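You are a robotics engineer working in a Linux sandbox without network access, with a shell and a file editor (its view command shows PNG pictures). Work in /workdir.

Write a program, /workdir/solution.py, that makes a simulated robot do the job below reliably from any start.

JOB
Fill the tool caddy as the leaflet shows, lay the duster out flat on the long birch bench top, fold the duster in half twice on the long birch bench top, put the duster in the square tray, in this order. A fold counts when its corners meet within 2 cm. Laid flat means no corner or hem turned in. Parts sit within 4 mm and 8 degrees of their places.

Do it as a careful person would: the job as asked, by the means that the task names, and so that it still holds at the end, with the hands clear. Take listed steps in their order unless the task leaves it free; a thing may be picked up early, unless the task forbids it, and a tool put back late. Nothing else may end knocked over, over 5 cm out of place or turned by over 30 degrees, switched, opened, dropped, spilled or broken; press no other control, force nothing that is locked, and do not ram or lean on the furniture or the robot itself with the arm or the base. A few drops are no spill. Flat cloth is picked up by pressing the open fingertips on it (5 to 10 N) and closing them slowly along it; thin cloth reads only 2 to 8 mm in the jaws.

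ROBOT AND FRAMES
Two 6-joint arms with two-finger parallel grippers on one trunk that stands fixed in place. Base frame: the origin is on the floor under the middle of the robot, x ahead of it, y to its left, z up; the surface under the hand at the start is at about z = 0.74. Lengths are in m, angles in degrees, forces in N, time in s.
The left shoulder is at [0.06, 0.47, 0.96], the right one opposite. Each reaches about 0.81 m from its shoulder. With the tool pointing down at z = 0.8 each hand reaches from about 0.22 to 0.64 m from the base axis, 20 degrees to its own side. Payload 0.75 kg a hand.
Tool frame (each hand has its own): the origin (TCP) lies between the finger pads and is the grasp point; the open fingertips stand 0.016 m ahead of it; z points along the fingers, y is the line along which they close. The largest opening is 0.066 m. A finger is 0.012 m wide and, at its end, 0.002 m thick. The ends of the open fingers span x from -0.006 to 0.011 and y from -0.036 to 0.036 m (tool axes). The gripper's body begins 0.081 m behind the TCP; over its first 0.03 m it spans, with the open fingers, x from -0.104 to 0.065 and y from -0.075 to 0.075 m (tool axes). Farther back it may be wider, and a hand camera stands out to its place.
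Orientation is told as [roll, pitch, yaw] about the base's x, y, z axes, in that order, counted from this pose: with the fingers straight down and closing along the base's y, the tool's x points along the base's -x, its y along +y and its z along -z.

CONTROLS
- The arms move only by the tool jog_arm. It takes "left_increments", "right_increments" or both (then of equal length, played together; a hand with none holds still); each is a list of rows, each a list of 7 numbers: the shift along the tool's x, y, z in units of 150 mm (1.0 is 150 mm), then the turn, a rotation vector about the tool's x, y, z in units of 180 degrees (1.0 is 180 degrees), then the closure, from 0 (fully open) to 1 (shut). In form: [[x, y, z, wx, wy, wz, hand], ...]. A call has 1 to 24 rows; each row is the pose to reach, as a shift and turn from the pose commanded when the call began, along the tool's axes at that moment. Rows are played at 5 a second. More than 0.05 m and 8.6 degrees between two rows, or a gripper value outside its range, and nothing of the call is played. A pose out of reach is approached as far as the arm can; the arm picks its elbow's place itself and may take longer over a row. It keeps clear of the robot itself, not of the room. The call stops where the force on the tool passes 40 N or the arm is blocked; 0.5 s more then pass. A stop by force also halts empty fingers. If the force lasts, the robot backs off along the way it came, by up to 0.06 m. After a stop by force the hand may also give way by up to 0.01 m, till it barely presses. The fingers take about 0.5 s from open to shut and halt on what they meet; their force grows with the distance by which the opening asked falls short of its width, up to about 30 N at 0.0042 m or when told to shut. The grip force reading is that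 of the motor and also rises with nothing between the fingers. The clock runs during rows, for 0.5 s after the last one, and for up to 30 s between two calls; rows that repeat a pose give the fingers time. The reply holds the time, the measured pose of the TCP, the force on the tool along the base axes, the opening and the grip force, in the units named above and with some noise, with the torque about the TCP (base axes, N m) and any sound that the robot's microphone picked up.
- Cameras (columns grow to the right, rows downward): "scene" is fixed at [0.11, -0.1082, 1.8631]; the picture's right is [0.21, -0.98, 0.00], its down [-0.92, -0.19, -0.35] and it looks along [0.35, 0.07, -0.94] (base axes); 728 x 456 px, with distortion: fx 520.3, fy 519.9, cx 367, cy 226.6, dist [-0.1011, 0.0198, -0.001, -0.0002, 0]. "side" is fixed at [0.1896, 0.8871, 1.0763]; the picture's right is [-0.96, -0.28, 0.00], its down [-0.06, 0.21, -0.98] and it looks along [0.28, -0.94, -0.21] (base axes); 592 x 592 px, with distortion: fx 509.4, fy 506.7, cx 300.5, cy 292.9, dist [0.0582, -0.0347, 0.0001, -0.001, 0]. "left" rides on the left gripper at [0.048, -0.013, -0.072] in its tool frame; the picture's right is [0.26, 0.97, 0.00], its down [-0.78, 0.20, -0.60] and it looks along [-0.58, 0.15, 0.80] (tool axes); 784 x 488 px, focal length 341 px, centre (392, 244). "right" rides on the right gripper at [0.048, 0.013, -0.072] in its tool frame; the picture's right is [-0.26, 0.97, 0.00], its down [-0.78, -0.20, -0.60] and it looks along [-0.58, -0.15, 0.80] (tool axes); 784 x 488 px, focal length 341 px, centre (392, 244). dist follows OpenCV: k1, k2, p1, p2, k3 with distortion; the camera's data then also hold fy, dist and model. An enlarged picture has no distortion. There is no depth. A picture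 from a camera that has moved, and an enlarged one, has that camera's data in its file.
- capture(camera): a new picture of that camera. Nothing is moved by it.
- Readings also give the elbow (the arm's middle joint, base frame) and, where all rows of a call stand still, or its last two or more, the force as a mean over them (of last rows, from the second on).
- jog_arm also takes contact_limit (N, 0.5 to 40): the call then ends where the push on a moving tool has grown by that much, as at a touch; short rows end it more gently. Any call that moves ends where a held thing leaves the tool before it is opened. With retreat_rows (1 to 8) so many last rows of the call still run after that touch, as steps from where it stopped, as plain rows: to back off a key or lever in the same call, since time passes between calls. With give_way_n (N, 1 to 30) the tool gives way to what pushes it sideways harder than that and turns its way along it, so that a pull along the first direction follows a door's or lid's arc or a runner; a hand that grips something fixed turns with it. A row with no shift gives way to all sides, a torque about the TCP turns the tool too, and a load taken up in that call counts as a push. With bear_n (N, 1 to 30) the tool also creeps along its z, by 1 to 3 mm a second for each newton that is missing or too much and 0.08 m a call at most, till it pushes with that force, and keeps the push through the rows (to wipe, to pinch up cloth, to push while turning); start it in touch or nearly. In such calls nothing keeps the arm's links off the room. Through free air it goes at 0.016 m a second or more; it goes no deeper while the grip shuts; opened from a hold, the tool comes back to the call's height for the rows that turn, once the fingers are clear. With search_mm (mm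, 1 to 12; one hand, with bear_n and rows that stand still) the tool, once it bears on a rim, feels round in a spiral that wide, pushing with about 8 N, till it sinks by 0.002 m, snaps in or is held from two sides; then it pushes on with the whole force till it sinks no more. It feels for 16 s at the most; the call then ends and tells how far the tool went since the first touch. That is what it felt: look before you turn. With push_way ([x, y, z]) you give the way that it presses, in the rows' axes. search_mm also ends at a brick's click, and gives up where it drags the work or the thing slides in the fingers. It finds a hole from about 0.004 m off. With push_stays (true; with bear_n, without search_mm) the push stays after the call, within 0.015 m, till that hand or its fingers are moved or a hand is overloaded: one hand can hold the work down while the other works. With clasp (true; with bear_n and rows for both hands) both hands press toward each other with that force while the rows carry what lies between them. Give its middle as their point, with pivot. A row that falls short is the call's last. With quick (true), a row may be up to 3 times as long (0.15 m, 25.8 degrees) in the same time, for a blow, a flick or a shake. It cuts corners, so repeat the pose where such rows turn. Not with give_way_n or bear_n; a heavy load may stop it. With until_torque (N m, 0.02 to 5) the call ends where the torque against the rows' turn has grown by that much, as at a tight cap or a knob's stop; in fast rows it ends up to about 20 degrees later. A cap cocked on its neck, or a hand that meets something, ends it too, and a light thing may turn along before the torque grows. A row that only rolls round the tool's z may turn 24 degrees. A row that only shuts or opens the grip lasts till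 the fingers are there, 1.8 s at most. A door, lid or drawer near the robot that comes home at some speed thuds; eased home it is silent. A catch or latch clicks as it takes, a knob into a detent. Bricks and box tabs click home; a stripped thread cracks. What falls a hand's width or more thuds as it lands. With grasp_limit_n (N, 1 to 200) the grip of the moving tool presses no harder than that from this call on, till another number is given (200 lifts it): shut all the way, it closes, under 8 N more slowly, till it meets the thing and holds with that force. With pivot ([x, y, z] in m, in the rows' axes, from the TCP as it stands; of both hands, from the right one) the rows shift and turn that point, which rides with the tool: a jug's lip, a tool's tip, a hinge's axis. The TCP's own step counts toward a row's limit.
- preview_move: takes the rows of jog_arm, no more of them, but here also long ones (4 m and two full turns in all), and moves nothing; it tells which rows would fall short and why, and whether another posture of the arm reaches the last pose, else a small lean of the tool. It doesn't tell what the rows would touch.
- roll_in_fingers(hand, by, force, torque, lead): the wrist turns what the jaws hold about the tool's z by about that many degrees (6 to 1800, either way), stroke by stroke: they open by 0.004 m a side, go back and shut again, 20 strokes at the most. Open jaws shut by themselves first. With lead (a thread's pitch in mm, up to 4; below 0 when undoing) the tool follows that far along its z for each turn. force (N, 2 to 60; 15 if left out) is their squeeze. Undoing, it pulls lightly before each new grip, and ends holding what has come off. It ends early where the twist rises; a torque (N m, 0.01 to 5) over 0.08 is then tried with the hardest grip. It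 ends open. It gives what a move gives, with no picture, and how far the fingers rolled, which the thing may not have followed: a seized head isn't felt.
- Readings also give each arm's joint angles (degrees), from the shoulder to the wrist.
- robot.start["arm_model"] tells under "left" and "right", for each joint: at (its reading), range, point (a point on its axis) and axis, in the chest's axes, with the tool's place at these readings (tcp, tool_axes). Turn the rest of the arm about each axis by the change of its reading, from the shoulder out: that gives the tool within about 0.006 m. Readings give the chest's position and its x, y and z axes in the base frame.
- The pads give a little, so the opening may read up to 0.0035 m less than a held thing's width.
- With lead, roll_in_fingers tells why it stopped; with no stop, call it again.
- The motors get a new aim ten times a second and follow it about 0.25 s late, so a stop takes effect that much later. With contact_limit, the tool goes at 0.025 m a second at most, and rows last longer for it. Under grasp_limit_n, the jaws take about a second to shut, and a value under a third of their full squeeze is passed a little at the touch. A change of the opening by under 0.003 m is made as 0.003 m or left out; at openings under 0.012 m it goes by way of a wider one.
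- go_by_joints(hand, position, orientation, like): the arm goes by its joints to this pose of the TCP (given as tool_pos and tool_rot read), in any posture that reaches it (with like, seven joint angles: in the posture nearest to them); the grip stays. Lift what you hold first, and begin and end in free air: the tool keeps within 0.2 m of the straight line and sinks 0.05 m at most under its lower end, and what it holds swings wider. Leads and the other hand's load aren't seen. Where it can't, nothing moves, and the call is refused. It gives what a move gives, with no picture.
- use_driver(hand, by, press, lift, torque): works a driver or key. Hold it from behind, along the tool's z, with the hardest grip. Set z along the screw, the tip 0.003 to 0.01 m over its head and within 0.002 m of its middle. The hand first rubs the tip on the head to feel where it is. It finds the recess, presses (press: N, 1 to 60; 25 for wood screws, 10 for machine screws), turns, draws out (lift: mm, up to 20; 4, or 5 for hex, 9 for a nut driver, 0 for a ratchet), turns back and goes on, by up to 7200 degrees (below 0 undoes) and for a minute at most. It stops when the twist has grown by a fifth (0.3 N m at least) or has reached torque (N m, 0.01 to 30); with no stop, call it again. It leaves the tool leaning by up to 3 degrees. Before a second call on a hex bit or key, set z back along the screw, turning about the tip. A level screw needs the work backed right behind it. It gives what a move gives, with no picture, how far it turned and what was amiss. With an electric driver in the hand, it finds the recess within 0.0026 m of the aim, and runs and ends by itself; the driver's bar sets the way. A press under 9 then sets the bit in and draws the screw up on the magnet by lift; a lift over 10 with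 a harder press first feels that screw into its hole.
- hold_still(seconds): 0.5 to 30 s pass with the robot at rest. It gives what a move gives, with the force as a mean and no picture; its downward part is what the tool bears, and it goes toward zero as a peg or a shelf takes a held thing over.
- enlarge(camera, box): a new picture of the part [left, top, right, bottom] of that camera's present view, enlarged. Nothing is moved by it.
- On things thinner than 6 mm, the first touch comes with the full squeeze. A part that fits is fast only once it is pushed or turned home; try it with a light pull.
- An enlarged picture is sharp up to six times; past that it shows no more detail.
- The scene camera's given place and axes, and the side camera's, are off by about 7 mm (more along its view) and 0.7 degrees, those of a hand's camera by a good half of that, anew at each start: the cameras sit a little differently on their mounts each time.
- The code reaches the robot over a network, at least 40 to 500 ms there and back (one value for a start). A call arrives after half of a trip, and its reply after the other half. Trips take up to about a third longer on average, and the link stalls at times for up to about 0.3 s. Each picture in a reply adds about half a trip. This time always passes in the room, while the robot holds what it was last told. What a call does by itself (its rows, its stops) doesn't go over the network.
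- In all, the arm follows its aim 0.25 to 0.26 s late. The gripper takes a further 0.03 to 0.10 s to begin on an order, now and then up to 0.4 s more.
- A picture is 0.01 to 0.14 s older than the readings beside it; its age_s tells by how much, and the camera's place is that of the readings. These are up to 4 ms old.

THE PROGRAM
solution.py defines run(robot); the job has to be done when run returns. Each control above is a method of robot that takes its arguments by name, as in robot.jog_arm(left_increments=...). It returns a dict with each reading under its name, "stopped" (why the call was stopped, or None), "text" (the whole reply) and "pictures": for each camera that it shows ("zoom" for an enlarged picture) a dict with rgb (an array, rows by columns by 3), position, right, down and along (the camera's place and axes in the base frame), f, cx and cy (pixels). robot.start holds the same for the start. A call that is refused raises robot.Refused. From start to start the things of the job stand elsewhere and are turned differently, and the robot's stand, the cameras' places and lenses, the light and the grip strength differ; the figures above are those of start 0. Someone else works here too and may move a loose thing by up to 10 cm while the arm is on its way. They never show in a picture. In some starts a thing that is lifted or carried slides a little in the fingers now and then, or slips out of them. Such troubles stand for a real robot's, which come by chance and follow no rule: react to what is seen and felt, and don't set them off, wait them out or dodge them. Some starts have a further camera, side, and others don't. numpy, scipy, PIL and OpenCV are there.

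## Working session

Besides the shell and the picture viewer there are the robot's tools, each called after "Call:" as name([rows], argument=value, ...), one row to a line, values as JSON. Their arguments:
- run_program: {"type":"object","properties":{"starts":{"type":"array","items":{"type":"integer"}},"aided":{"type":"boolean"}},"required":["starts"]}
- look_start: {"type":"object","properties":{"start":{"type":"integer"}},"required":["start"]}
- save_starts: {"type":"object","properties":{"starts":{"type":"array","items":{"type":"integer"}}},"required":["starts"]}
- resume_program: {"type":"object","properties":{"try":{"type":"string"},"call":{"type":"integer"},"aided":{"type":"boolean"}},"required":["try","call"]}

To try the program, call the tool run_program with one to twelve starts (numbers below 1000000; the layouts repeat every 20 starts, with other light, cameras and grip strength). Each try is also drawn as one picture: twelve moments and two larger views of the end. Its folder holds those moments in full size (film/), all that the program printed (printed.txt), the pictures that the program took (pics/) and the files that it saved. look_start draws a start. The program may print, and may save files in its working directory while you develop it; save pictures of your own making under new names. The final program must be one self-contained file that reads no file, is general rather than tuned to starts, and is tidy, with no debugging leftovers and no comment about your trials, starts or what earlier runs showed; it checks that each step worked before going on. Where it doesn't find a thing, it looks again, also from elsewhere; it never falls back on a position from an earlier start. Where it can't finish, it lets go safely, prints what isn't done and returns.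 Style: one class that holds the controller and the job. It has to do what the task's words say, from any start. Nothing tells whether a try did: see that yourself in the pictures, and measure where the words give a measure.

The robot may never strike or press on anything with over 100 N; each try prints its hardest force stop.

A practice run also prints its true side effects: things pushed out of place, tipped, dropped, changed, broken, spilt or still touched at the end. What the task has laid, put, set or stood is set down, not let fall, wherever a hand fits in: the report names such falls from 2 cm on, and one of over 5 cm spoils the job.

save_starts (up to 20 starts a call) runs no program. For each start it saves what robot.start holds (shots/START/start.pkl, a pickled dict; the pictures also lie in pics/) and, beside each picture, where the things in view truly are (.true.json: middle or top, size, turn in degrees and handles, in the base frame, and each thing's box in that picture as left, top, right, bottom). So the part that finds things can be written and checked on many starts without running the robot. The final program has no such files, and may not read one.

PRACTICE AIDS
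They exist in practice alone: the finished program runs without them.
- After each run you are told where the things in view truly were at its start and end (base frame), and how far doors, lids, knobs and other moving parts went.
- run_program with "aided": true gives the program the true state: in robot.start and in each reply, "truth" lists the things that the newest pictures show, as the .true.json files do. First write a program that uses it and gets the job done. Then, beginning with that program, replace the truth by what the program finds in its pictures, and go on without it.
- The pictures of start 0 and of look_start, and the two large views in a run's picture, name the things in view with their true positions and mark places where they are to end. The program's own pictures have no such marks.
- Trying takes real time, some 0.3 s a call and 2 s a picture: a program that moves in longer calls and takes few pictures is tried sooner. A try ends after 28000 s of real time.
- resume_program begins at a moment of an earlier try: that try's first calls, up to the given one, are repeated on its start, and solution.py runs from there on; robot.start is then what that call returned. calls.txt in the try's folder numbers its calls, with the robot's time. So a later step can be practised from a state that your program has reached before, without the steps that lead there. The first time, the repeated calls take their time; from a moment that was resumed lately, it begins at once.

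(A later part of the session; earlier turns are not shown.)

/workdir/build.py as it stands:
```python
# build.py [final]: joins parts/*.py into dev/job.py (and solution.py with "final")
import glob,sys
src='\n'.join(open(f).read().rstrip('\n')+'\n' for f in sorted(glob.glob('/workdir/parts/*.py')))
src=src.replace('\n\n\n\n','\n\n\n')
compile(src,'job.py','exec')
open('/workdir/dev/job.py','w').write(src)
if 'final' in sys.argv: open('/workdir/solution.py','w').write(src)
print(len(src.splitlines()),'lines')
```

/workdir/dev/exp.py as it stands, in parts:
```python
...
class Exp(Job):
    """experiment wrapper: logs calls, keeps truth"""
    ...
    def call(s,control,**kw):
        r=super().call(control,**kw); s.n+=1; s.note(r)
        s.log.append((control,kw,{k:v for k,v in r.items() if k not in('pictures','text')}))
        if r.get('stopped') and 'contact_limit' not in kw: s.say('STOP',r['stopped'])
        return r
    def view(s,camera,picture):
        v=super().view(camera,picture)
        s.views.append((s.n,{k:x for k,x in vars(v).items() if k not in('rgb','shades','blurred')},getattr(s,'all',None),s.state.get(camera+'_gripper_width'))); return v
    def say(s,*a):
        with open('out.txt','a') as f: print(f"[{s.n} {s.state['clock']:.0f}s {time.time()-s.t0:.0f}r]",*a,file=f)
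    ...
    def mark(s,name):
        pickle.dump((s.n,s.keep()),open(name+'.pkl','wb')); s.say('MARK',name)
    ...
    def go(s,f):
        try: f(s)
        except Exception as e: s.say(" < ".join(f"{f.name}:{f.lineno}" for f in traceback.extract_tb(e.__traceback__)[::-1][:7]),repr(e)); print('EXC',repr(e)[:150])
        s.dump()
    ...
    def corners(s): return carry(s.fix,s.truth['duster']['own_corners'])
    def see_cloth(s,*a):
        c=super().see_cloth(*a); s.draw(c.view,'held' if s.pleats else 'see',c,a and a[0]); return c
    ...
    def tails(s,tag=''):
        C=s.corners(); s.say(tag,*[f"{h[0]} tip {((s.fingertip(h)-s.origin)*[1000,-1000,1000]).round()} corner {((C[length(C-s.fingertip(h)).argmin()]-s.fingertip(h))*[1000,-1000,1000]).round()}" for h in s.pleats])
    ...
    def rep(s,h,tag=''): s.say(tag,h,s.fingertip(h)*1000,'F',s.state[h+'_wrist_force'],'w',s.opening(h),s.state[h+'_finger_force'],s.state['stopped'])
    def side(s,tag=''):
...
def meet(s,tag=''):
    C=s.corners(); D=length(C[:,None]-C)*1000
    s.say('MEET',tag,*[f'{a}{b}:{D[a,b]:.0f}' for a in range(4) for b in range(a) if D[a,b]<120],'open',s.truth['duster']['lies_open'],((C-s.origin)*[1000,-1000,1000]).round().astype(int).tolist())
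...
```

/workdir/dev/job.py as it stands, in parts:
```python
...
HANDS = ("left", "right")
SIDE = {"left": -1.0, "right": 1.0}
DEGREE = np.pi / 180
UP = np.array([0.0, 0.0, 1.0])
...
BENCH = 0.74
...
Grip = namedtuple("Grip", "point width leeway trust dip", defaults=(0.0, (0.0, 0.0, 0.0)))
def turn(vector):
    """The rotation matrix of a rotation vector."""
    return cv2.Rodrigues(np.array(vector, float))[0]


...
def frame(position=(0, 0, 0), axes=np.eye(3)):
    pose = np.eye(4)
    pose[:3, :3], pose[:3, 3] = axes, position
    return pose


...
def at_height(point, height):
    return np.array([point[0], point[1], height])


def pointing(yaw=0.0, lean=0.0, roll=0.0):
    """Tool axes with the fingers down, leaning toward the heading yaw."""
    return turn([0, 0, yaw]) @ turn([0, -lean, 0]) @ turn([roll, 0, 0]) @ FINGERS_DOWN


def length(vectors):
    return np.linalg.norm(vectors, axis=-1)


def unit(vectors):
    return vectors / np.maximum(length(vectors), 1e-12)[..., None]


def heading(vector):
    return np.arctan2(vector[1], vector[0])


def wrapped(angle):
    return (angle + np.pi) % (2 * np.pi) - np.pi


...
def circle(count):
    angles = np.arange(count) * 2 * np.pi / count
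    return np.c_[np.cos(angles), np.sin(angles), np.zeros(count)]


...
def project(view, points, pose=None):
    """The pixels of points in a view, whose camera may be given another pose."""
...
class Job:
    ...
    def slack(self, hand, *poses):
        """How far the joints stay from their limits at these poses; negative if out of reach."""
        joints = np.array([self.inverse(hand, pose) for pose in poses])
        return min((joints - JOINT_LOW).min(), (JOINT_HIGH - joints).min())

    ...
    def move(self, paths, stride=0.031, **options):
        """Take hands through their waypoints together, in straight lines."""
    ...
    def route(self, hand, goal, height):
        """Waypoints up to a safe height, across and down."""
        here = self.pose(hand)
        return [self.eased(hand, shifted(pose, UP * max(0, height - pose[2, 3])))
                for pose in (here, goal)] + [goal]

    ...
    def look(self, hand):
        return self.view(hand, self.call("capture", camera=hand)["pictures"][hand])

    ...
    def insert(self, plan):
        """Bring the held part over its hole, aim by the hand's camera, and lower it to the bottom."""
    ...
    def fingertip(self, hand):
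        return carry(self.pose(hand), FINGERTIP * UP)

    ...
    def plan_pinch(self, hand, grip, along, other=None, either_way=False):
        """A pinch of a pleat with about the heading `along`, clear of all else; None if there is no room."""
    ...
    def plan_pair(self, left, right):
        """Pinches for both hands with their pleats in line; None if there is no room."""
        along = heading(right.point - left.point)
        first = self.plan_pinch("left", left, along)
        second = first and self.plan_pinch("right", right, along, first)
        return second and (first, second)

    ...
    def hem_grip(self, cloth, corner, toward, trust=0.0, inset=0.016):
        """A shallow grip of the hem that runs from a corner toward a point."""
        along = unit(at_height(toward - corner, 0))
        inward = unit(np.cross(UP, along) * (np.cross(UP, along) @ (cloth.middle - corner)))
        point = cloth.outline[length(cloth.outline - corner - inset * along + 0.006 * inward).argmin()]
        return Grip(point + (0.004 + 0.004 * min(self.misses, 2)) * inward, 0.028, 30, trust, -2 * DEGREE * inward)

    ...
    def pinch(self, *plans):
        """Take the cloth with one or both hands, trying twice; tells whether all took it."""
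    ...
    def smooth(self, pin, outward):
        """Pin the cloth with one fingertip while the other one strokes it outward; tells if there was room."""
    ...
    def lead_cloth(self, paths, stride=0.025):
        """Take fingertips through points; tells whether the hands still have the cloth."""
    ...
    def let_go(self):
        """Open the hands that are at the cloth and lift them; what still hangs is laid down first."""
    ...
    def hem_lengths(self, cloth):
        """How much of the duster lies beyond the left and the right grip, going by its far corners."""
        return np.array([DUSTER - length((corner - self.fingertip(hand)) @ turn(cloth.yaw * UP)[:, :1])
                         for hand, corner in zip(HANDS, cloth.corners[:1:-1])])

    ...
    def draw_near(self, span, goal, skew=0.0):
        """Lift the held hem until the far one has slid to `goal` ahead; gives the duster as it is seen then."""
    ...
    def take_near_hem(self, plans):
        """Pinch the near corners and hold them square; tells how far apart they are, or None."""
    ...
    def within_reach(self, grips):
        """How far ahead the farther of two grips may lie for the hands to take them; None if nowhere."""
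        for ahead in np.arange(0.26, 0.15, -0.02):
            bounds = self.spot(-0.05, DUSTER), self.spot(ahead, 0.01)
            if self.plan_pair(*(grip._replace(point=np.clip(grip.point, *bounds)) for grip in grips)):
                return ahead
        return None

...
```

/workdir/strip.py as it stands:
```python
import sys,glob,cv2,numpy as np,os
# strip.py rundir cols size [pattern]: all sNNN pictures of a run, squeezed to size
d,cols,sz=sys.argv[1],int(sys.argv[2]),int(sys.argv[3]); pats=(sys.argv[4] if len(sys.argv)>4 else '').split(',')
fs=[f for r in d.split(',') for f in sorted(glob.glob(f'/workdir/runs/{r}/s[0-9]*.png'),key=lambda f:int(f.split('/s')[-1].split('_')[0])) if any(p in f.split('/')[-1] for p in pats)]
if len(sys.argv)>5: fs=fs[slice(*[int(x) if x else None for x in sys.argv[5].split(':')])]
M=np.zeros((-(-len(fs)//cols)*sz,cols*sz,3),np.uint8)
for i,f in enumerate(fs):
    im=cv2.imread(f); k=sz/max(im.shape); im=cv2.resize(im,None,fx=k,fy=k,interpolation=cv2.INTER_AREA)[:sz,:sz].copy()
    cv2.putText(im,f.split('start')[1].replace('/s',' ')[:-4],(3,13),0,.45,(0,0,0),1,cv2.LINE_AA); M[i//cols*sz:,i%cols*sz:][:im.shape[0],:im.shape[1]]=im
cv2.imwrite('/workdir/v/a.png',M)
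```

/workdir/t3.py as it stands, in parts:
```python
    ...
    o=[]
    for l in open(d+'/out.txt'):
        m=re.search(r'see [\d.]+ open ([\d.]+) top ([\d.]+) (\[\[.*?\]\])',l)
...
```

View /workdir/v/a.png

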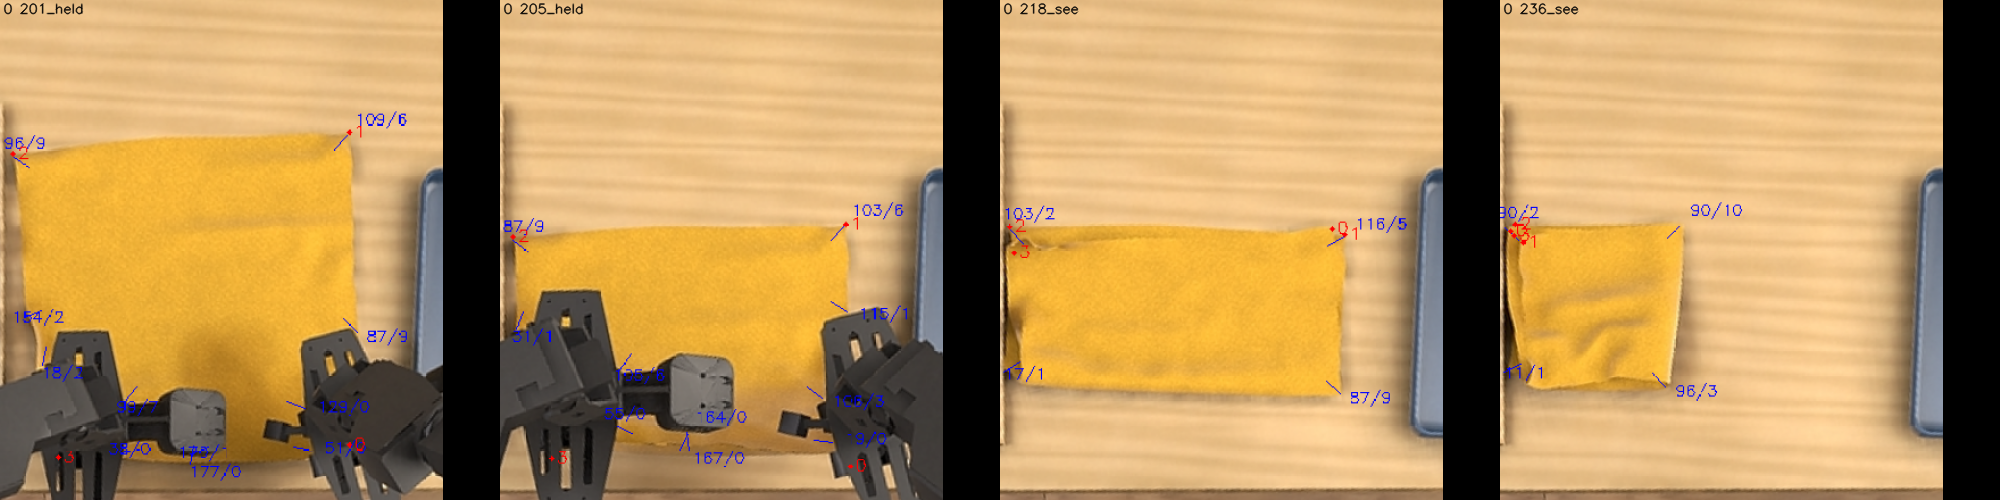

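```bash
cd /workdir && cat > parts/70_fold.py <<'E'

    # ---- Folding the duster and putting it away ----

    def fold_away(self, cloth, inset=0.016):
        """Take the near hem, draw the far half within reach, and lay the hem on the far one."""
        plans = self.plan_pair(*(self.hem_grip(cloth, *cloth.corners[pair], inset=inset) for pair in ([0, 1], [1, 0])))
        goal = self.within_reach([self.hem_grip(cloth, *cloth.corners[pair]) for pair in ([3, 2], [2, 3])])
        span = plans and self.take_near_hem(plans)
        if span and self.lead_cloth({plan.hand: [plan.point + (-0.012, 0, 0.012)] for plan in plans}):
            hems = self.hem_lengths(self.see_cloth())
            self.say('hems', hems * 1000)
            cloth = self.draw_near(span, min(goal or 0.16, 0.19), hems[1] - hems[0])
            if cloth:
                far_right, far_left = cloth.corners[2:]
                along = unit(far_right - far_left)
                onward = np.cross(UP, along)
                self.lead_cloth({hand: [(far_left + far_right) / 2 + SIDE[hand] * span / 2 * along
                                        - (hem + short) * onward + height * UP
                                        for short, height in ((0.14, 0.11), (0.095, 0.1), (0.04, 0.062),
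                                                              (0.002, 0.02), (-0.004, 0.009))]
                                 for hand, hem in zip(HANDS, hems)}, 0.015)
                self.tails('fold1')
        self.let_go()
        cloth = self.see_cloth(); self.meet('raw1')
        for own, other in ((3, 2), (2, 3)):
            inward = unit(cloth.corners[other] - cloth.corners[own])
            back = unit(cloth.corners[3 - own] - cloth.corners[own])
            self.say('SMOOTH', self.smooth(cloth.corners[own] + 0.048 * back + 0.028 * inward, -unit(0.048 * back + 0.024 * inward)))

    def fold_across(self, cloth, inset=0.07):
        """Take the middle of the strip's right end and lay it on the left end."""
        far_right, far_left = cloth.corners[2:]
        onward = unit(far_left - far_right)
        inward = np.cross(UP, onward)
        start = cloth.outline[length(cloth.outline - far_right - inset * inward + 0.006 * onward).argmin()]
        grip = Grip(start + 0.018 * onward, 0.034, 15)
        plan = self.plan_pinch("right", grip, heading(onward) + np.pi / 2, either_way=True)
        if not plan:
            return
        if self.pinch(plan):
            self.lead_cloth({"right": [plan.point - 0.012 * onward + 0.012 * UP]})
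            cloth = self.see_cloth()
            hem = length(far_left - far_right) - (cloth.corners[3] - self.fingertip("right")) @ onward
            self.say('hem', round(hem * 1000))
            end = cloth.corners[3] + inset * inward - hem * onward
            self.lead_cloth({"right": [end - short * onward + height * UP for short, height in (
                (0.2, 0.04), (0.16, 0.09), (0.115, 0.1))]}, 0.015)
            self.side('fold2')
            for short, height, tilt in ((0.07, 0.085, 20), (0.025, 0.05, 30), (0.0, 0.014, 30)):
                plan.tilt = tilt * DEGREE * np.cross(UP, onward)
                self.lead_cloth({"right": [end - short * onward + height * UP]}, 0.015)
            self.side('fold2')
            self.rep('right')
        self.let_go()
        cloth = self.see_cloth(); self.meet('raw2')
        self.say('SMOOTH', self.smooth(cloth.corners[[0, 3]].mean(0) - 0.058 * onward, onward))
        self.say('SMOOTH', self.smooth(cloth.corners[3] - 0.04 * onward + 0.04 * inward, unit(onward - inward)))

    def put_away(self, cloth):
        """Take the folded duster by its last fold and draw it into the tray."""
        start, end = cloth.corners[[0, 3]].mean(0), cloth.corners[1:3].mean(0)
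        onward = unit(end - start)
        plan = self.plan_pinch("right", Grip(end - 0.022 * onward, 0.04, 15), heading(onward) + np.pi / 2, either_way=True)
        if not plan:
            return
        if self.pinch(plan):
            self.meet('held')
            way = turn(((heading(self.tray[:, 0]) + np.pi / 4) % (np.pi / 2) - np.pi / 4) * UP) @ [0, -1, 0]
            self.lead_cloth({"right": [plan.point + 0.01 * onward + 0.06 * UP]}, 0.02)
            self.side('carry')
            plan.yaw += wrapped(heading(way) - heading(onward))
            for ahead, height in ((-0.15, 0.08), (-0.07, 0.08), (0.0, 0.06), (0.045, 0.018)):
                self.lead_cloth({"right": [at_height(self.tray[:3, 3] + ahead * way, BENCH + height)]}, 0.02)
                self.side('tray')
        self.let_go()
E
python build.py
cat >> dev/exp.py <<'E'
def auto(robot,*pats):
    """the Exp resumed from the mark whose clock matches"""
    import glob,re
    for pat in pats:
        for f in sorted(glob.glob(f'/workdir/runs/{pat}/out.txt')):
            for m in re.finditer(r'\[(\d+) (\d+)s \d+r\] MARK (\w+)',open(f).read()):
                if abs(int(m[2])-robot.start['clock'])<.6: return Exp(robot,f.replace('out.txt',m[3]+'.pkl'))
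    raise RuntimeError('no mark')
E
cat > solution.py <<'E'
import sys; sys.path.insert(0,'/workdir/dev')
from exp import *
def main(s):
    s.sides=True
    c=s.see_cloth()
    s.say('FOLDA'); s.fold_away(c); c=s.see_cloth(); s.mark('f1'); s.meet('f1')
    s.say('FOLDB'); s.fold_across(c); c=s.see_cloth(); s.mark('f2'); s.meet('f2')
    s.say('PUT'); s.put_away(c); c=s.see_cloth(s.tray[:3,3],.2); s.mark('end'); s.meet('end')
def run(robot): auto(robot,'034_*').go(main)
E
cat > fl.py <<'E'
# fl.py first last: fold logs of runs
import sys,glob,re
for n in range(int(sys.argv[1]),int(sys.argv[-1])+1):
  for d in sorted(glob.glob(f'/workdir/runs/{n:03d}_*')):
    print('==',d.split('/')[-1])
    for l in open(d+'/out.txt'):
        t=l.split('] ',1)[-1].rstrip()
        if t.startswith(('MEET','pinch','hem','fold1','VAR')) or 'Error' in t or 'Refused' in t or 'force' in t or 'False' in t: print(' ',t.replace(', ',',')[:170])
E
grep -h "MARK flat" runs/034*/out.txt
```

```text
1552 lines
[183 443s 600r] MARK flat
[206 570s 675r] MARK flat
[141 387s 426r] MARK flat
[109 256s 365r] MARK flat
```

Call:
resume_program(try="runs/034_start0", call=183, aided=true)

```text
start 0: the program ran to its end; ended at 624 s after 73 calls; force stops 0; side effects: none; picture: runs/036_start0/film.png
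truly, at the start (base frame, m): parts tube middle [0.394, 0.044, 0.783], turned 16.0 degrees; parts tube middle [0.456, 0.061, 0.783], turned 40.0 degrees; parts tube middle [0.456, 0.205, 0.783], turned 17.0 degrees; parts tube middle [0.387, 0.169, 0.783], turned -112.0 degrees; gear oil dropper middle [0.342, 0.16, 0.789], turned -168.0 degrees; round pin punch middle [0.43, 0.13, 0.791], turned -90.0 degrees; duster middle [0.494, -0.188, 0.756], its own corners [[0.578, -0.139, 0.741], [0.59, -0.223, 0.748], [0.405, -0.196, 0.741], [0.432, -0.128, 0.741]], 27% lying open; long birch bench top top [0.67, -0.16, 0.74], turned -90.0 degrees; square tray top [0.413, -0.469, 0.744], turned -93.0 degrees; tool caddy middle [0.535, 0.13, 0.766], turned -90.0 degrees; caddy board middle [0.45, 0.13, 0.744], turned -90.0 degrees
truly, at the end (base frame, m): parts tube middle [0.393, 0.045, 0.783], turned 15.0 degrees; parts tube middle [0.456, 0.061, 0.783], turned 43.0 degrees; parts tube middle [0.456, 0.206, 0.783], turned 17.0 degrees; parts tube middle [0.387, 0.17, 0.783], turned -112.0 degrees; gear oil dropper middle [0.342, 0.161, 0.789], turned -168.0 degrees; round pin punch middle [0.43, 0.131, 0.791], turned -90.0 degrees; duster middle [0.418, -0.47, 0.749], its own corners [[0.486, -0.405, 0.754], [0.487, -0.411, 0.757], [0.494, -0.398, 0.745], [0.476, -0.4, 0.755]], 26% lying open; long birch bench top top [0.67, -0.16, 0.74], turned -90.0 degrees; square tray top [0.413, -0.469, 0.744], turned -93.0 degrees
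```

Call:
resume_program(try="runs/034_start13", call=141, aided=true)

```text
start 13: the program ran to its end; ended at 594 s after 70 calls; force stops 0; side effects: none; picture: runs/037_start13/film.png
truly, at the start (base frame, m): parts tube middle [0.44, 0.104, 0.783], turned -70.0 degrees; parts tube middle [0.365, 0.061, 0.783], turned -9.0 degrees; parts tube middle [0.455, 0.221, 0.783], turned 105.0 degrees; parts tube middle [0.365, 0.106, 0.783], turned 90.0 degrees; gear oil dropper middle [0.34, 0.234, 0.789], turned 2.0 degrees; round pin punch middle [0.43, 0.18, 0.791], turned -90.0 degrees; duster middle [0.424, -0.133, 0.758], its own corners [[0.506, -0.075, 0.741], [0.517, -0.162, 0.748], [0.333, -0.16, 0.743], [0.399, -0.049, 0.741]], 27% lying open; long birch bench top top [0.67, -0.11, 0.74], turned -90.0 degrees; square tray top [0.425, -0.406, 0.744], turned -85.0 degrees; caddy board middle [0.45, 0.18, 0.744], turned -90.0 degrees; tool caddy middle [0.535, 0.18, 0.766], turned -90.0 degrees; square tray middle [0.425, -0.406, 0.752], turned -85.0 degrees
truly, at the end (base frame, m): parts tube middle [0.44, 0.104, 0.783], turned -70.0 degrees; parts tube middle [0.365, 0.061, 0.783], turned -9.0 degrees; parts tube middle [0.455, 0.221, 0.783], turned 105.0 degrees; parts tube middle [0.365, 0.106, 0.783], turned 90.0 degrees; gear oil dropper middle [0.34, 0.234, 0.789], turned 2.0 degrees; round pin punch middle [0.43, 0.18, 0.791], turned -90.0 degrees; duster middle [0.415, -0.391, 0.75], its own corners [[0.459, -0.305, 0.75], [0.479, -0.35, 0.76], [0.477, -0.298, 0.745], [0.465, -0.306, 0.753]], 27% lying open; long birch bench top top [0.67, -0.11, 0.74], turned -90.0 degrees; square tray top [0.425, -0.406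, 0.744], turned -85.0 degrees
```

```bash
cd /workdir; python fl.py 36 37; python strip.py 036_start0,037_start13 8 250 "see,fold2,carry,tray"
```

```text
== 036_start0
  pinch left corner 3 9 lean 2/0 w 1.6
  pinch right corner 0 19 lean 2/0 w 1.8
  hems [23.4 17.3]
  fold1 l tip [173.  21.   8.] corner [-0. -4. -3.] r tip [175. 280.   7.] corner [ 1.  8. 12.]
  MEET raw1 10:6 32:31 open 0.51 [[188,292,4],[192,296,1],[196,4,1],[169,16,9]]
  MEET f1 10:6 32:25 open 0.5 [[188,288,4],[192,292,1],[197,2,1],[176,6,14]]
  pinch right corner 1 50 lean 0/180 w 5.6
  hem 30
  MEET raw2 10:20 20:16 21:36 30:13 31:20 32:25 open 0.26 [[195,27,13],[185,34,29],[204,20,1],[182,24,12]]
  MEET f2 10:5 20:11 21:15 30:10 31:10 32:19 open 0.26 [[204,29,8],[203,29,13],[212,26,1],[195,25,9]]
  pinch right corner 1 122 lean 0/0 w 7.8
  MEET held 10:7 20:12 21:18 30:11 31:14 32:20 open 0.23 [[202,39,9],[201,44,14],[210,35,1],[192,35,10]]
  MEET end 10:7 20:14 21:19 30:11 31:16 32:21 open 0.26 [[196,385,14],[197,391,17],[204,377,5],[186,380,15]]
== 037_start13
  pinch left corner 3 7 lean 2/0 w 1.5
  pinch right corner 0 15 lean 2/0 w 1.8
  hems [19.7 20.2]
  fold1 l tip [178.  16.   8.] corner [-0. -1. -2.] r tip [180. 273.   6.] corner [-8. 15. -5.]
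  MEET raw1 10:15 32:26 open 0.51 [[175,291,8],[188,290,1],[199,-2,1],[178,12,7]]
  MEET f1 10:3 32:19 open 0.51 [[188,291,4],[188,290,1],[195,0,1],[182,11,10]]
  pinch right corner 1 66 lean 0/180 w 4.0
  hem 25
  MEET raw2 10:16 20:14 21:23 30:18 31:18 32:13 open 0.26 [[199,21,14],[193,34,21],[195,23,1],[184,28,6]]
  MEET f2 10:18 20:8 21:18 30:18 31:18 32:11 open 0.26 [[211,22,5],[206,34,17],[205,25,1],[195,30,3]]
  pinch right corner 1 119 lean 0/0 w 5.0
  MEET held 10:21 20:14 21:30 30:15 31:21 32:15 open 0.23 [[207,33,13],[199,52,17],[204,27,1],[193,34,8]]
  MEET end 10:50 20:20 21:54 30:7 31:47 32:16 open 0.27 [[166,339,10],[186,385,20],[184,333,5],[172,340,13]]
```

View /workdir/v/a.png

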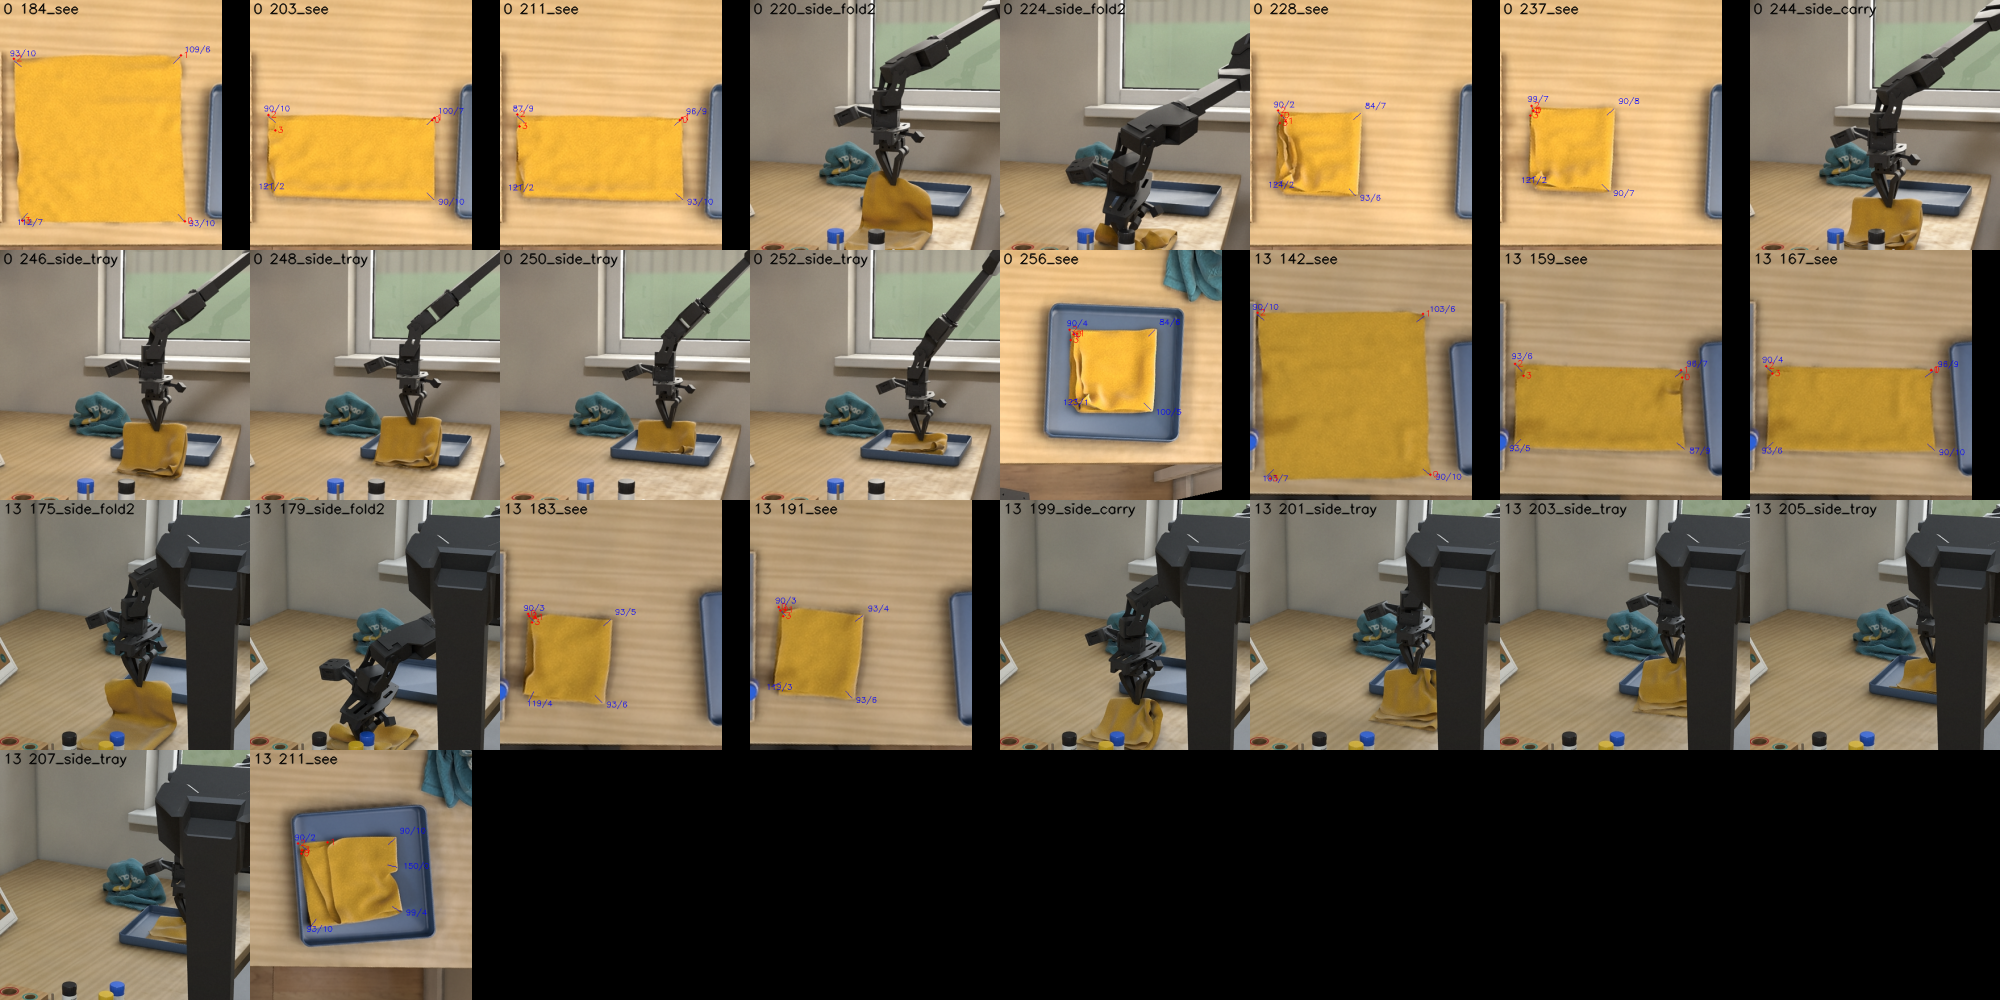

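```bash
cd /workdir && head -3 runs/036_start0/calls.txt | cut -c1-150; grep MARK runs/036_start0/out.txt runs/037_start13/out.txt; sed -n 1,80p parts/20_camera.py
```

```text
1 4.2 s jog_arm
2 4.3 s enlarge
3 4.8 s enlarge
runs/036_start0/out.txt:[211 509s 78r] MARK f1
runs/036_start0/out.txt:[237 584s 178r] MARK f2
runs/036_start0/out.txt:[256 624s 255r] MARK end
runs/037_start13/out.txt:[167 478s 115r] MARK f1
runs/037_start13/out.txt:[191 546s 198r] MARK f2
runs/037_start13/out.txt:[211 593s 296r] MARK end
    # ---- Cameras and calibration ----

    def view(self, camera, picture):
        """A picture together with the calibrated pose of its camera."""
        left, _, right = np.linalg.svd(np.c_[picture["right"], picture["down"], picture["along"]])
        view = Record(camera=camera, rgb=picture["rgb"], shades=shades(picture["rgb"]) - self.casts[camera],
                      blurred={},
                      given=frame(picture["position"], left @ right), bend=picture.get("dist"),
                      focal=np.array([picture["f"], picture.get("fy", picture["f"])]),
                      centre=np.array([picture["cx"], picture["cy"]]),
                      joints=self.read_joints(camera) if camera in HANDS else None)
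        if camera in HANDS:
            view.on_tool = np.linalg.inv(self.forward(camera, view.joints)) @ view.given
        view.pose = self.camera_pose(view)
        return view

    def camera_pose(self, view):
        mount = nudge(self.mounts[view.camera])
        if view.camera in HANDS:
            tool = self.forward(view.camera, view.joints + self.offsets[view.camera])
            return tool @ view.on_tool @ mount
        given = (self.scene or view).given
        return given @ mount @ np.linalg.inv(given) @ view.given

    def look(self, hand):
        return self.view(hand, self.call("capture", camera=hand)["pictures"][hand])

    def look_down(self, low, high):
        """An enlarged scene picture of the bench between two corners."""
        corners = [(x, y, z) for x in (low[0], high[0]) for y in (low[1], high[1])
                   for z in (BENCH, BENCH + 0.09)]
        size = self.scene.rgb.shape[1::-1]
        pixels = np.clip(project(self.scene, corners, self.camera_pose(self.scene)), 0, size)
        box = np.r_[pixels.min(0), pixels.max(0)].astype(int).tolist()
        return self.view("scene", self.call("enlarge", camera="scene", box=box)["pictures"]["zoom"])

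    def search_caddy(self, view, low, high, yaws, leeway):
        """Seek the pattern of rings and dark holes on the level of the caddy's top.

        Tells how well it matches, the caddy's pose, and where each ring was seen.
        """
        cell = 0.0015
        grid = ground(low, high, CADDY_TOP, cell)
        plan = sample(view.shades, project(view, grid))
        plan = np.where(np.isnan(plan), np.float32([*WOOD, 5.0]), plan)
        dark = cv2.filter2D(plan[..., 2], -1, annulus(0.020, 0.024, cell) - annulus(0, 0.009, cell))
        marks = {name: 0.15 * np.clip(dark, 0, 0.8) for name in HOLES}
        for name, (radius, tint) in RINGS.items():
            tinted = plan[..., :2] @ np.float32(np.array(tint) / np.dot(tint, tint))
            ridge = annulus(radius - 0.0015, radius + 0.0015, cell)
            sides = (annulus(radius + 0.004, radius + 0.007, cell), annulus(0, radius - 0.004, cell))
            marks[name] = marks[name] + np.minimum(*[cv2.filter2D(tinted, -1, ridge - side)
                                                     for side in sides]).clip(0, 0.3)
        width = 2 * round(leeway / cell) + 1
        spread = {name: cv2.dilate(mark, np.ones((width, width))) + 0.1 * mark
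                  for name, mark in marks.items()}
        best = (-1.0, None)
        for yaw in yaws:
            steps = {name: np.round(turn([0, 0, yaw])[:2, :2] @ hole / cell).astype(int)
                     for name, hole in HOLES.items()}
            total = sum(np.roll(spread[name], -step, (0, 1)) for name, step in steps.items())
            if total.max() > best[0]:
                middle = np.unravel_index(total.argmax(), total.shape)
                best = (total.max(), frame(grid[middle], turn([0, 0, yaw])))
        seen = {}
        for name in RINGS:
            near = length(grid - self.hole(name, best[1])) < 1.5 * leeway + 0.002
            if near.any() and marks[name][near].max() > 0.15:
                seen[name] = grid[near][marks[name][near].argmax()]
        return best[0], best[1], seen

    def hole(self, name, caddy=None):
        return carry(self.caddy if caddy is None else caddy, (*HOLES[name], 0))

    def fit_rings(self, view, rough=None, doubt=(0.03, 0.1)):
        """Where the caddy's rings say that the camera is; None if too little of them shows."""
        spokes = np.tile(circle(36), (len(RINGS), 1)) @ self.caddy[:3, :3].T
        points = np.concatenate([self.hole(name) + radius * spokes[:36]
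                                 for name, (radius, _) in RINGS.items()])
        tints = np.repeat([tint for _, tint in RINGS.values()], 36, 0)
```

```bash
cd /workdir && cat >> dev/exp.py <<'E'
def peek(s,h,q,yaws,tag):
    """hand-camera close-ups of a point from several headings"""
    for yaw in yaws:
        for lean in (0,-15,15,-30,30):
            A=pointing(np.radians(yaw),np.radians(lean)); P=frame(at_height(q,BENCH+.05)+.045*at_height(A[:,0],0),A)
            if s.slack(h,P)>0: break
        else: continue
        s.closure[h]=0.; s.move({h:s.route(h,P,.86)})
        v=s.look(h); c=project(v,at_height(q,BENCH+.005)); box=np.clip(np.r_[c-95,c+95],0,[783,487,783,487]).astype(int).tolist()
        z=s.view(h,s.call('enlarge',camera=h,box=box)['pictures']['zoom']); im=z.rgb.copy()
        for i,p in enumerate(s.corners()):
            px=tuple(project(z,p).astype(int).tolist())
            if max(map(abs,px))<2000: cv2.circle(im,px,4,(255,0,0),-1); cv2.putText(im,str(i),px,0,1,(255,0,0),2)
        cv2.imwrite(f's{s.n:03d}_peek{tag}{yaw}.png',im[:,:,::-1])
    s.meet(tag)
Exp.peek=peek
E
cat > solution.py <<'E'
import sys; sys.path.insert(0,'/workdir/dev')
from exp import *
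def main(s):
    c=s.see_cloth()
    s.peek('left',s.corners()[3]+[.01,-.01,0],(-90,0),'flat')
    smooth=s.smooth
    def sm(pin,out):
        if out[1]>0: s.peek('left',s.corners()[3],(-90,0),'raw')
        r=smooth(pin,out)
        if out[1]>0: s.peek('left',s.corners()[3],(-90,0),'sm')
        return r
    s.smooth=sm
    c=s.see_cloth(); s.fold_away(c); c=s.see_cloth(); s.meet('f1')
    del s.smooth
def run(robot): auto(robot,'034_*').go(main)
E
```

```text
(no output)
```

Call:
resume_program(try="runs/034_start0", call=183, aided=true)

```text
start 0: the program ran to its end; ended at 558 s after 51 calls; force stops 0; side effects: none; picture: runs/038_start0/film.png
truly, at the start (base frame, m): parts tube middle [0.394, 0.044, 0.783], turned 16.0 degrees; parts tube middle [0.456, 0.061, 0.783], turned 40.0 degrees; parts tube middle [0.456, 0.205, 0.783], turned 17.0 degrees; parts tube middle [0.387, 0.169, 0.783], turned -112.0 degrees; gear oil dropper middle [0.342, 0.16, 0.789], turned -168.0 degrees; round pin punch middle [0.43, 0.13, 0.791], turned -90.0 degrees; duster middle [0.494, -0.188, 0.756], its own corners [[0.578, -0.139, 0.741], [0.59, -0.223, 0.748], [0.405, -0.196, 0.741], [0.432, -0.128, 0.741]], 27% lying open; long birch bench top top [0.67, -0.16, 0.74], turned -90.0 degrees; square tray top [0.413, -0.469, 0.744], turned -93.0 degrees; tool caddy middle [0.535, 0.13, 0.766], turned -90.0 degrees; caddy board middle [0.45, 0.13, 0.744], turned -90.0 degrees
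truly, at the end (base frame, m): parts tube middle [0.393, 0.045, 0.783], turned 16.0 degrees; parts tube middle [0.456, 0.061, 0.783], turned 43.0 degrees; parts tube middle [0.456, 0.206, 0.783], turned 17.0 degrees; parts tube middle [0.387, 0.17, 0.783], turned -112.0 degrees; gear oil dropper middle [0.342, 0.161, 0.789], turned -168.0 degrees; round pin punch middle [0.43, 0.131, 0.791], turned -90.0 degrees; duster middle [0.408, -0.162, 0.743], its own corners [[0.47, -0.31, 0.742], [0.473, -0.313, 0.741], [0.485, -0.018, 0.741], [0.46, -0.03, 0.749]], 50% lying open; long birch bench top top [0.67, -0.16, 0.74], turned -90.0 degrees; square tray top [0.413, -0.469, 0.744], turned -93.0 degrees
```

```bash
cd /workdir; python fl.py 38; python strip.py 038_start0 3 560 "peek"
```

```text
== 038_start0
  MEET flat open 0.97 [[10,296,1],[302,289,1],[295,-5,1],[10,10,1]]
  pinch left corner 3 8 lean 2/0 w 1.6
  pinch right corner 0 10 lean 2/0 w 1.2
  hems [19.7 16.7]
  fold1 l tip [172.  17.   9.] corner [ 1. -6. -3.] r tip [172. 278.   5.] corner [ 0.  9. -1.]
  MEET raw1 10:14 32:29 open 0.5 [[173,290,9],[184,293,1],[193,-2,1],[168,10,9]]
  MEET raw 10:14 32:29 open 0.5 [[173,290,9],[184,293,1],[193,-2,1],[168,10,9]]
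  MEET sm 10:14 32:29 open 0.5 [[173,290,9],[184,293,1],[193,-2,1],[168,10,9]]
  MEET f1 10:4 32:29 open 0.5 [[180,290,2],[183,293,1],[193,-2,1],[168,10,9]]
```

View /workdir/v/a.png

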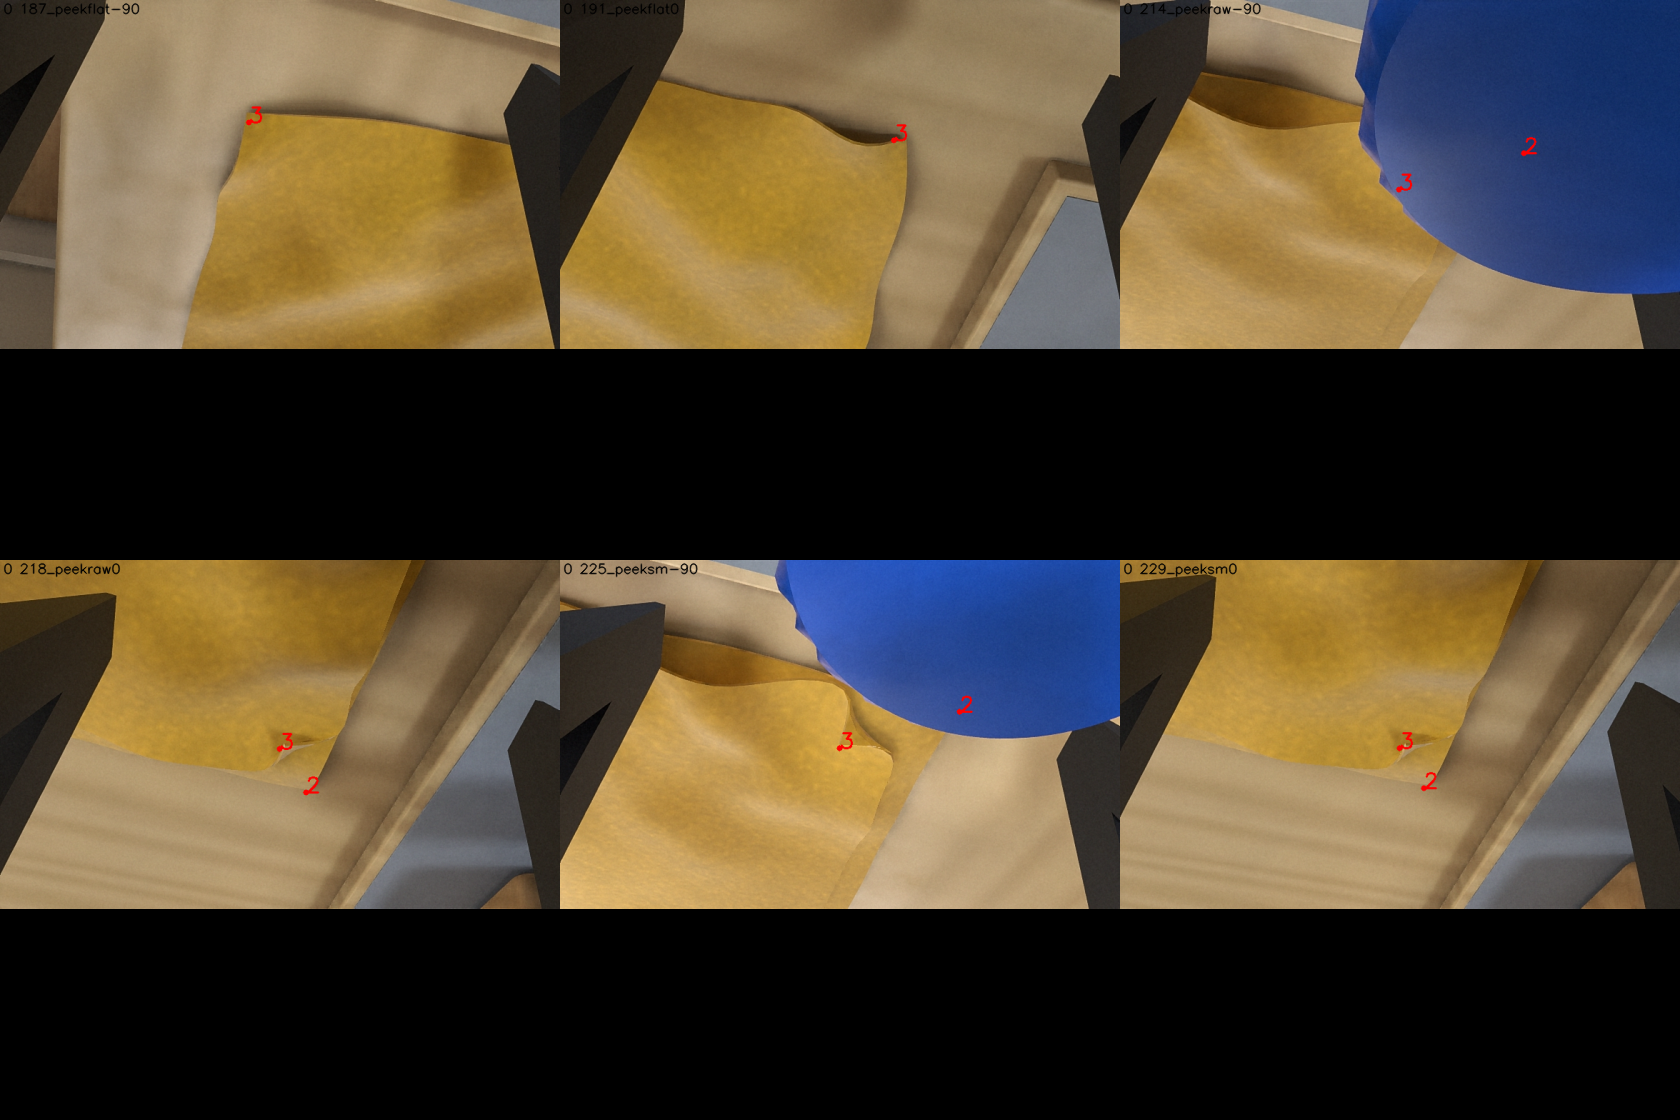

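```bash
cd /workdir && cat tips.py; python tips.py 038_start0 218 224 183; grep -n "SMOOTH\|\] see" runs/038_start0/out.txt | cut -c1-220
```

```text
import sys,pickle; sys.path.insert(0,'/workdir/dev')
from job import *
np.set_printoptions(precision=0,suppress=True,linewidth=200)
log,views,keep=pickle.load(open(f'runs/{sys.argv[1]}/log.pkl','rb'))
s=Job.__new__(Job); vars(s).update(keep)
a,b=int(sys.argv[2]),int(sys.argv[3]); off=int(sys.argv[4]) if len(sys.argv)>4 else 0
for n,(c,kw,r) in enumerate(log,1+off):
    if a<=n<=b and 'left_tool_pos' in r:
        s.state=r; rows=max([len(v) for k,v in kw.items() if 'incre' in k] or [0])
        d=[t for t in r.get('truth',[]) if t['name']=='duster']
        print(n,c[:4],rows,*[f"{h[0]}{(s.fingertip(h)-s.origin)*[1000,-1000,1000]} w{s.opening(h)*1000:.1f}" for h in HANDS],'S' if r.get('stopped') else '',((np.array(d[0]['own_corners'])+s.fix[:3,3]-s.origin)*[1000,-1000,1000]).round().astype(int).tolist() if d else '')
219 jog_ 21 l[128.   9.  32.] w65.6 r[ 33.  74. 152.] w3.8  [[171, 292, 9], [182, 295, 1], [193, 0, 1], [168, 12, 9]]
220 jog_ 21 l[128.   9.  31.] w65.6 r[ 35.  71. 149.] w3.8  [[171, 292, 9], [182, 295, 1], [193, 0, 1], [168, 12, 9]]
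221 jog_ 7 l[128.   9.  31.] w65.6 r[ 36.  72. 201.] w66.0  [[171, 292, 9], [182, 295, 1], [193, 0, 1], [168, 12, 9]]
222 jog_ 24 l[128.   8.  70.] w65.6 r[ 36.  72. 202.] w66.0  [[171, 292, 9], [182, 295, 1], [193, 0, 1], [168, 12, 9]]
223 jog_ 16 l[167. -30.  35.] w65.6 r[ 37.  71. 203.] w66.0  [[171, 292, 9], [182, 295, 1], [193, 0, 1], [168, 12, 9]]
1:[184 443s 1r] see 0.96 open 0.97 top 0.753 [[10, 296, 1], [302, 289, 1], [295, -5, 1], [10, 10, 1]] quad [[7, 4], [9, 298], [304, 291], [298, -6]] sides [295 295 297 291] gaps [7 3 7 6]
3:[193 460s 13r] see 0.96 open 0.97 top 0.753 [[10, 296, 1], [302, 289, 1], [295, -5, 1], [10, 10, 1]] quad [[7, 4], [9, 298], [304, 291], [297, -6]] sides [295 295 297 290] gaps [7 3 7 6]
11:[211 511s 67r] see 0.48 open 0.5 top 0.761 [[173, 290, 9], [184, 293, 1], [193, -2, 1], [168, 10, 9]] quad [[51, -11], [38, 290], [185, 294], [194, -4]] sides [301 147 298 143] gaps [12  4  3  3]
15:[229 542s 89r] SMOOTH True
16:[232 552s 102r] SMOOTH True
17:[234 558s 105r] see 0.48 open 0.5 top 0.761 [[180, 290, 2], [183, 293, 1], [193, -2, 1], [168, 10, 9]] quad [[51, -10], [35, 287], [184, 293], [194, -4]] sides [297 149 298 144] gaps [11  4  4  3]
```

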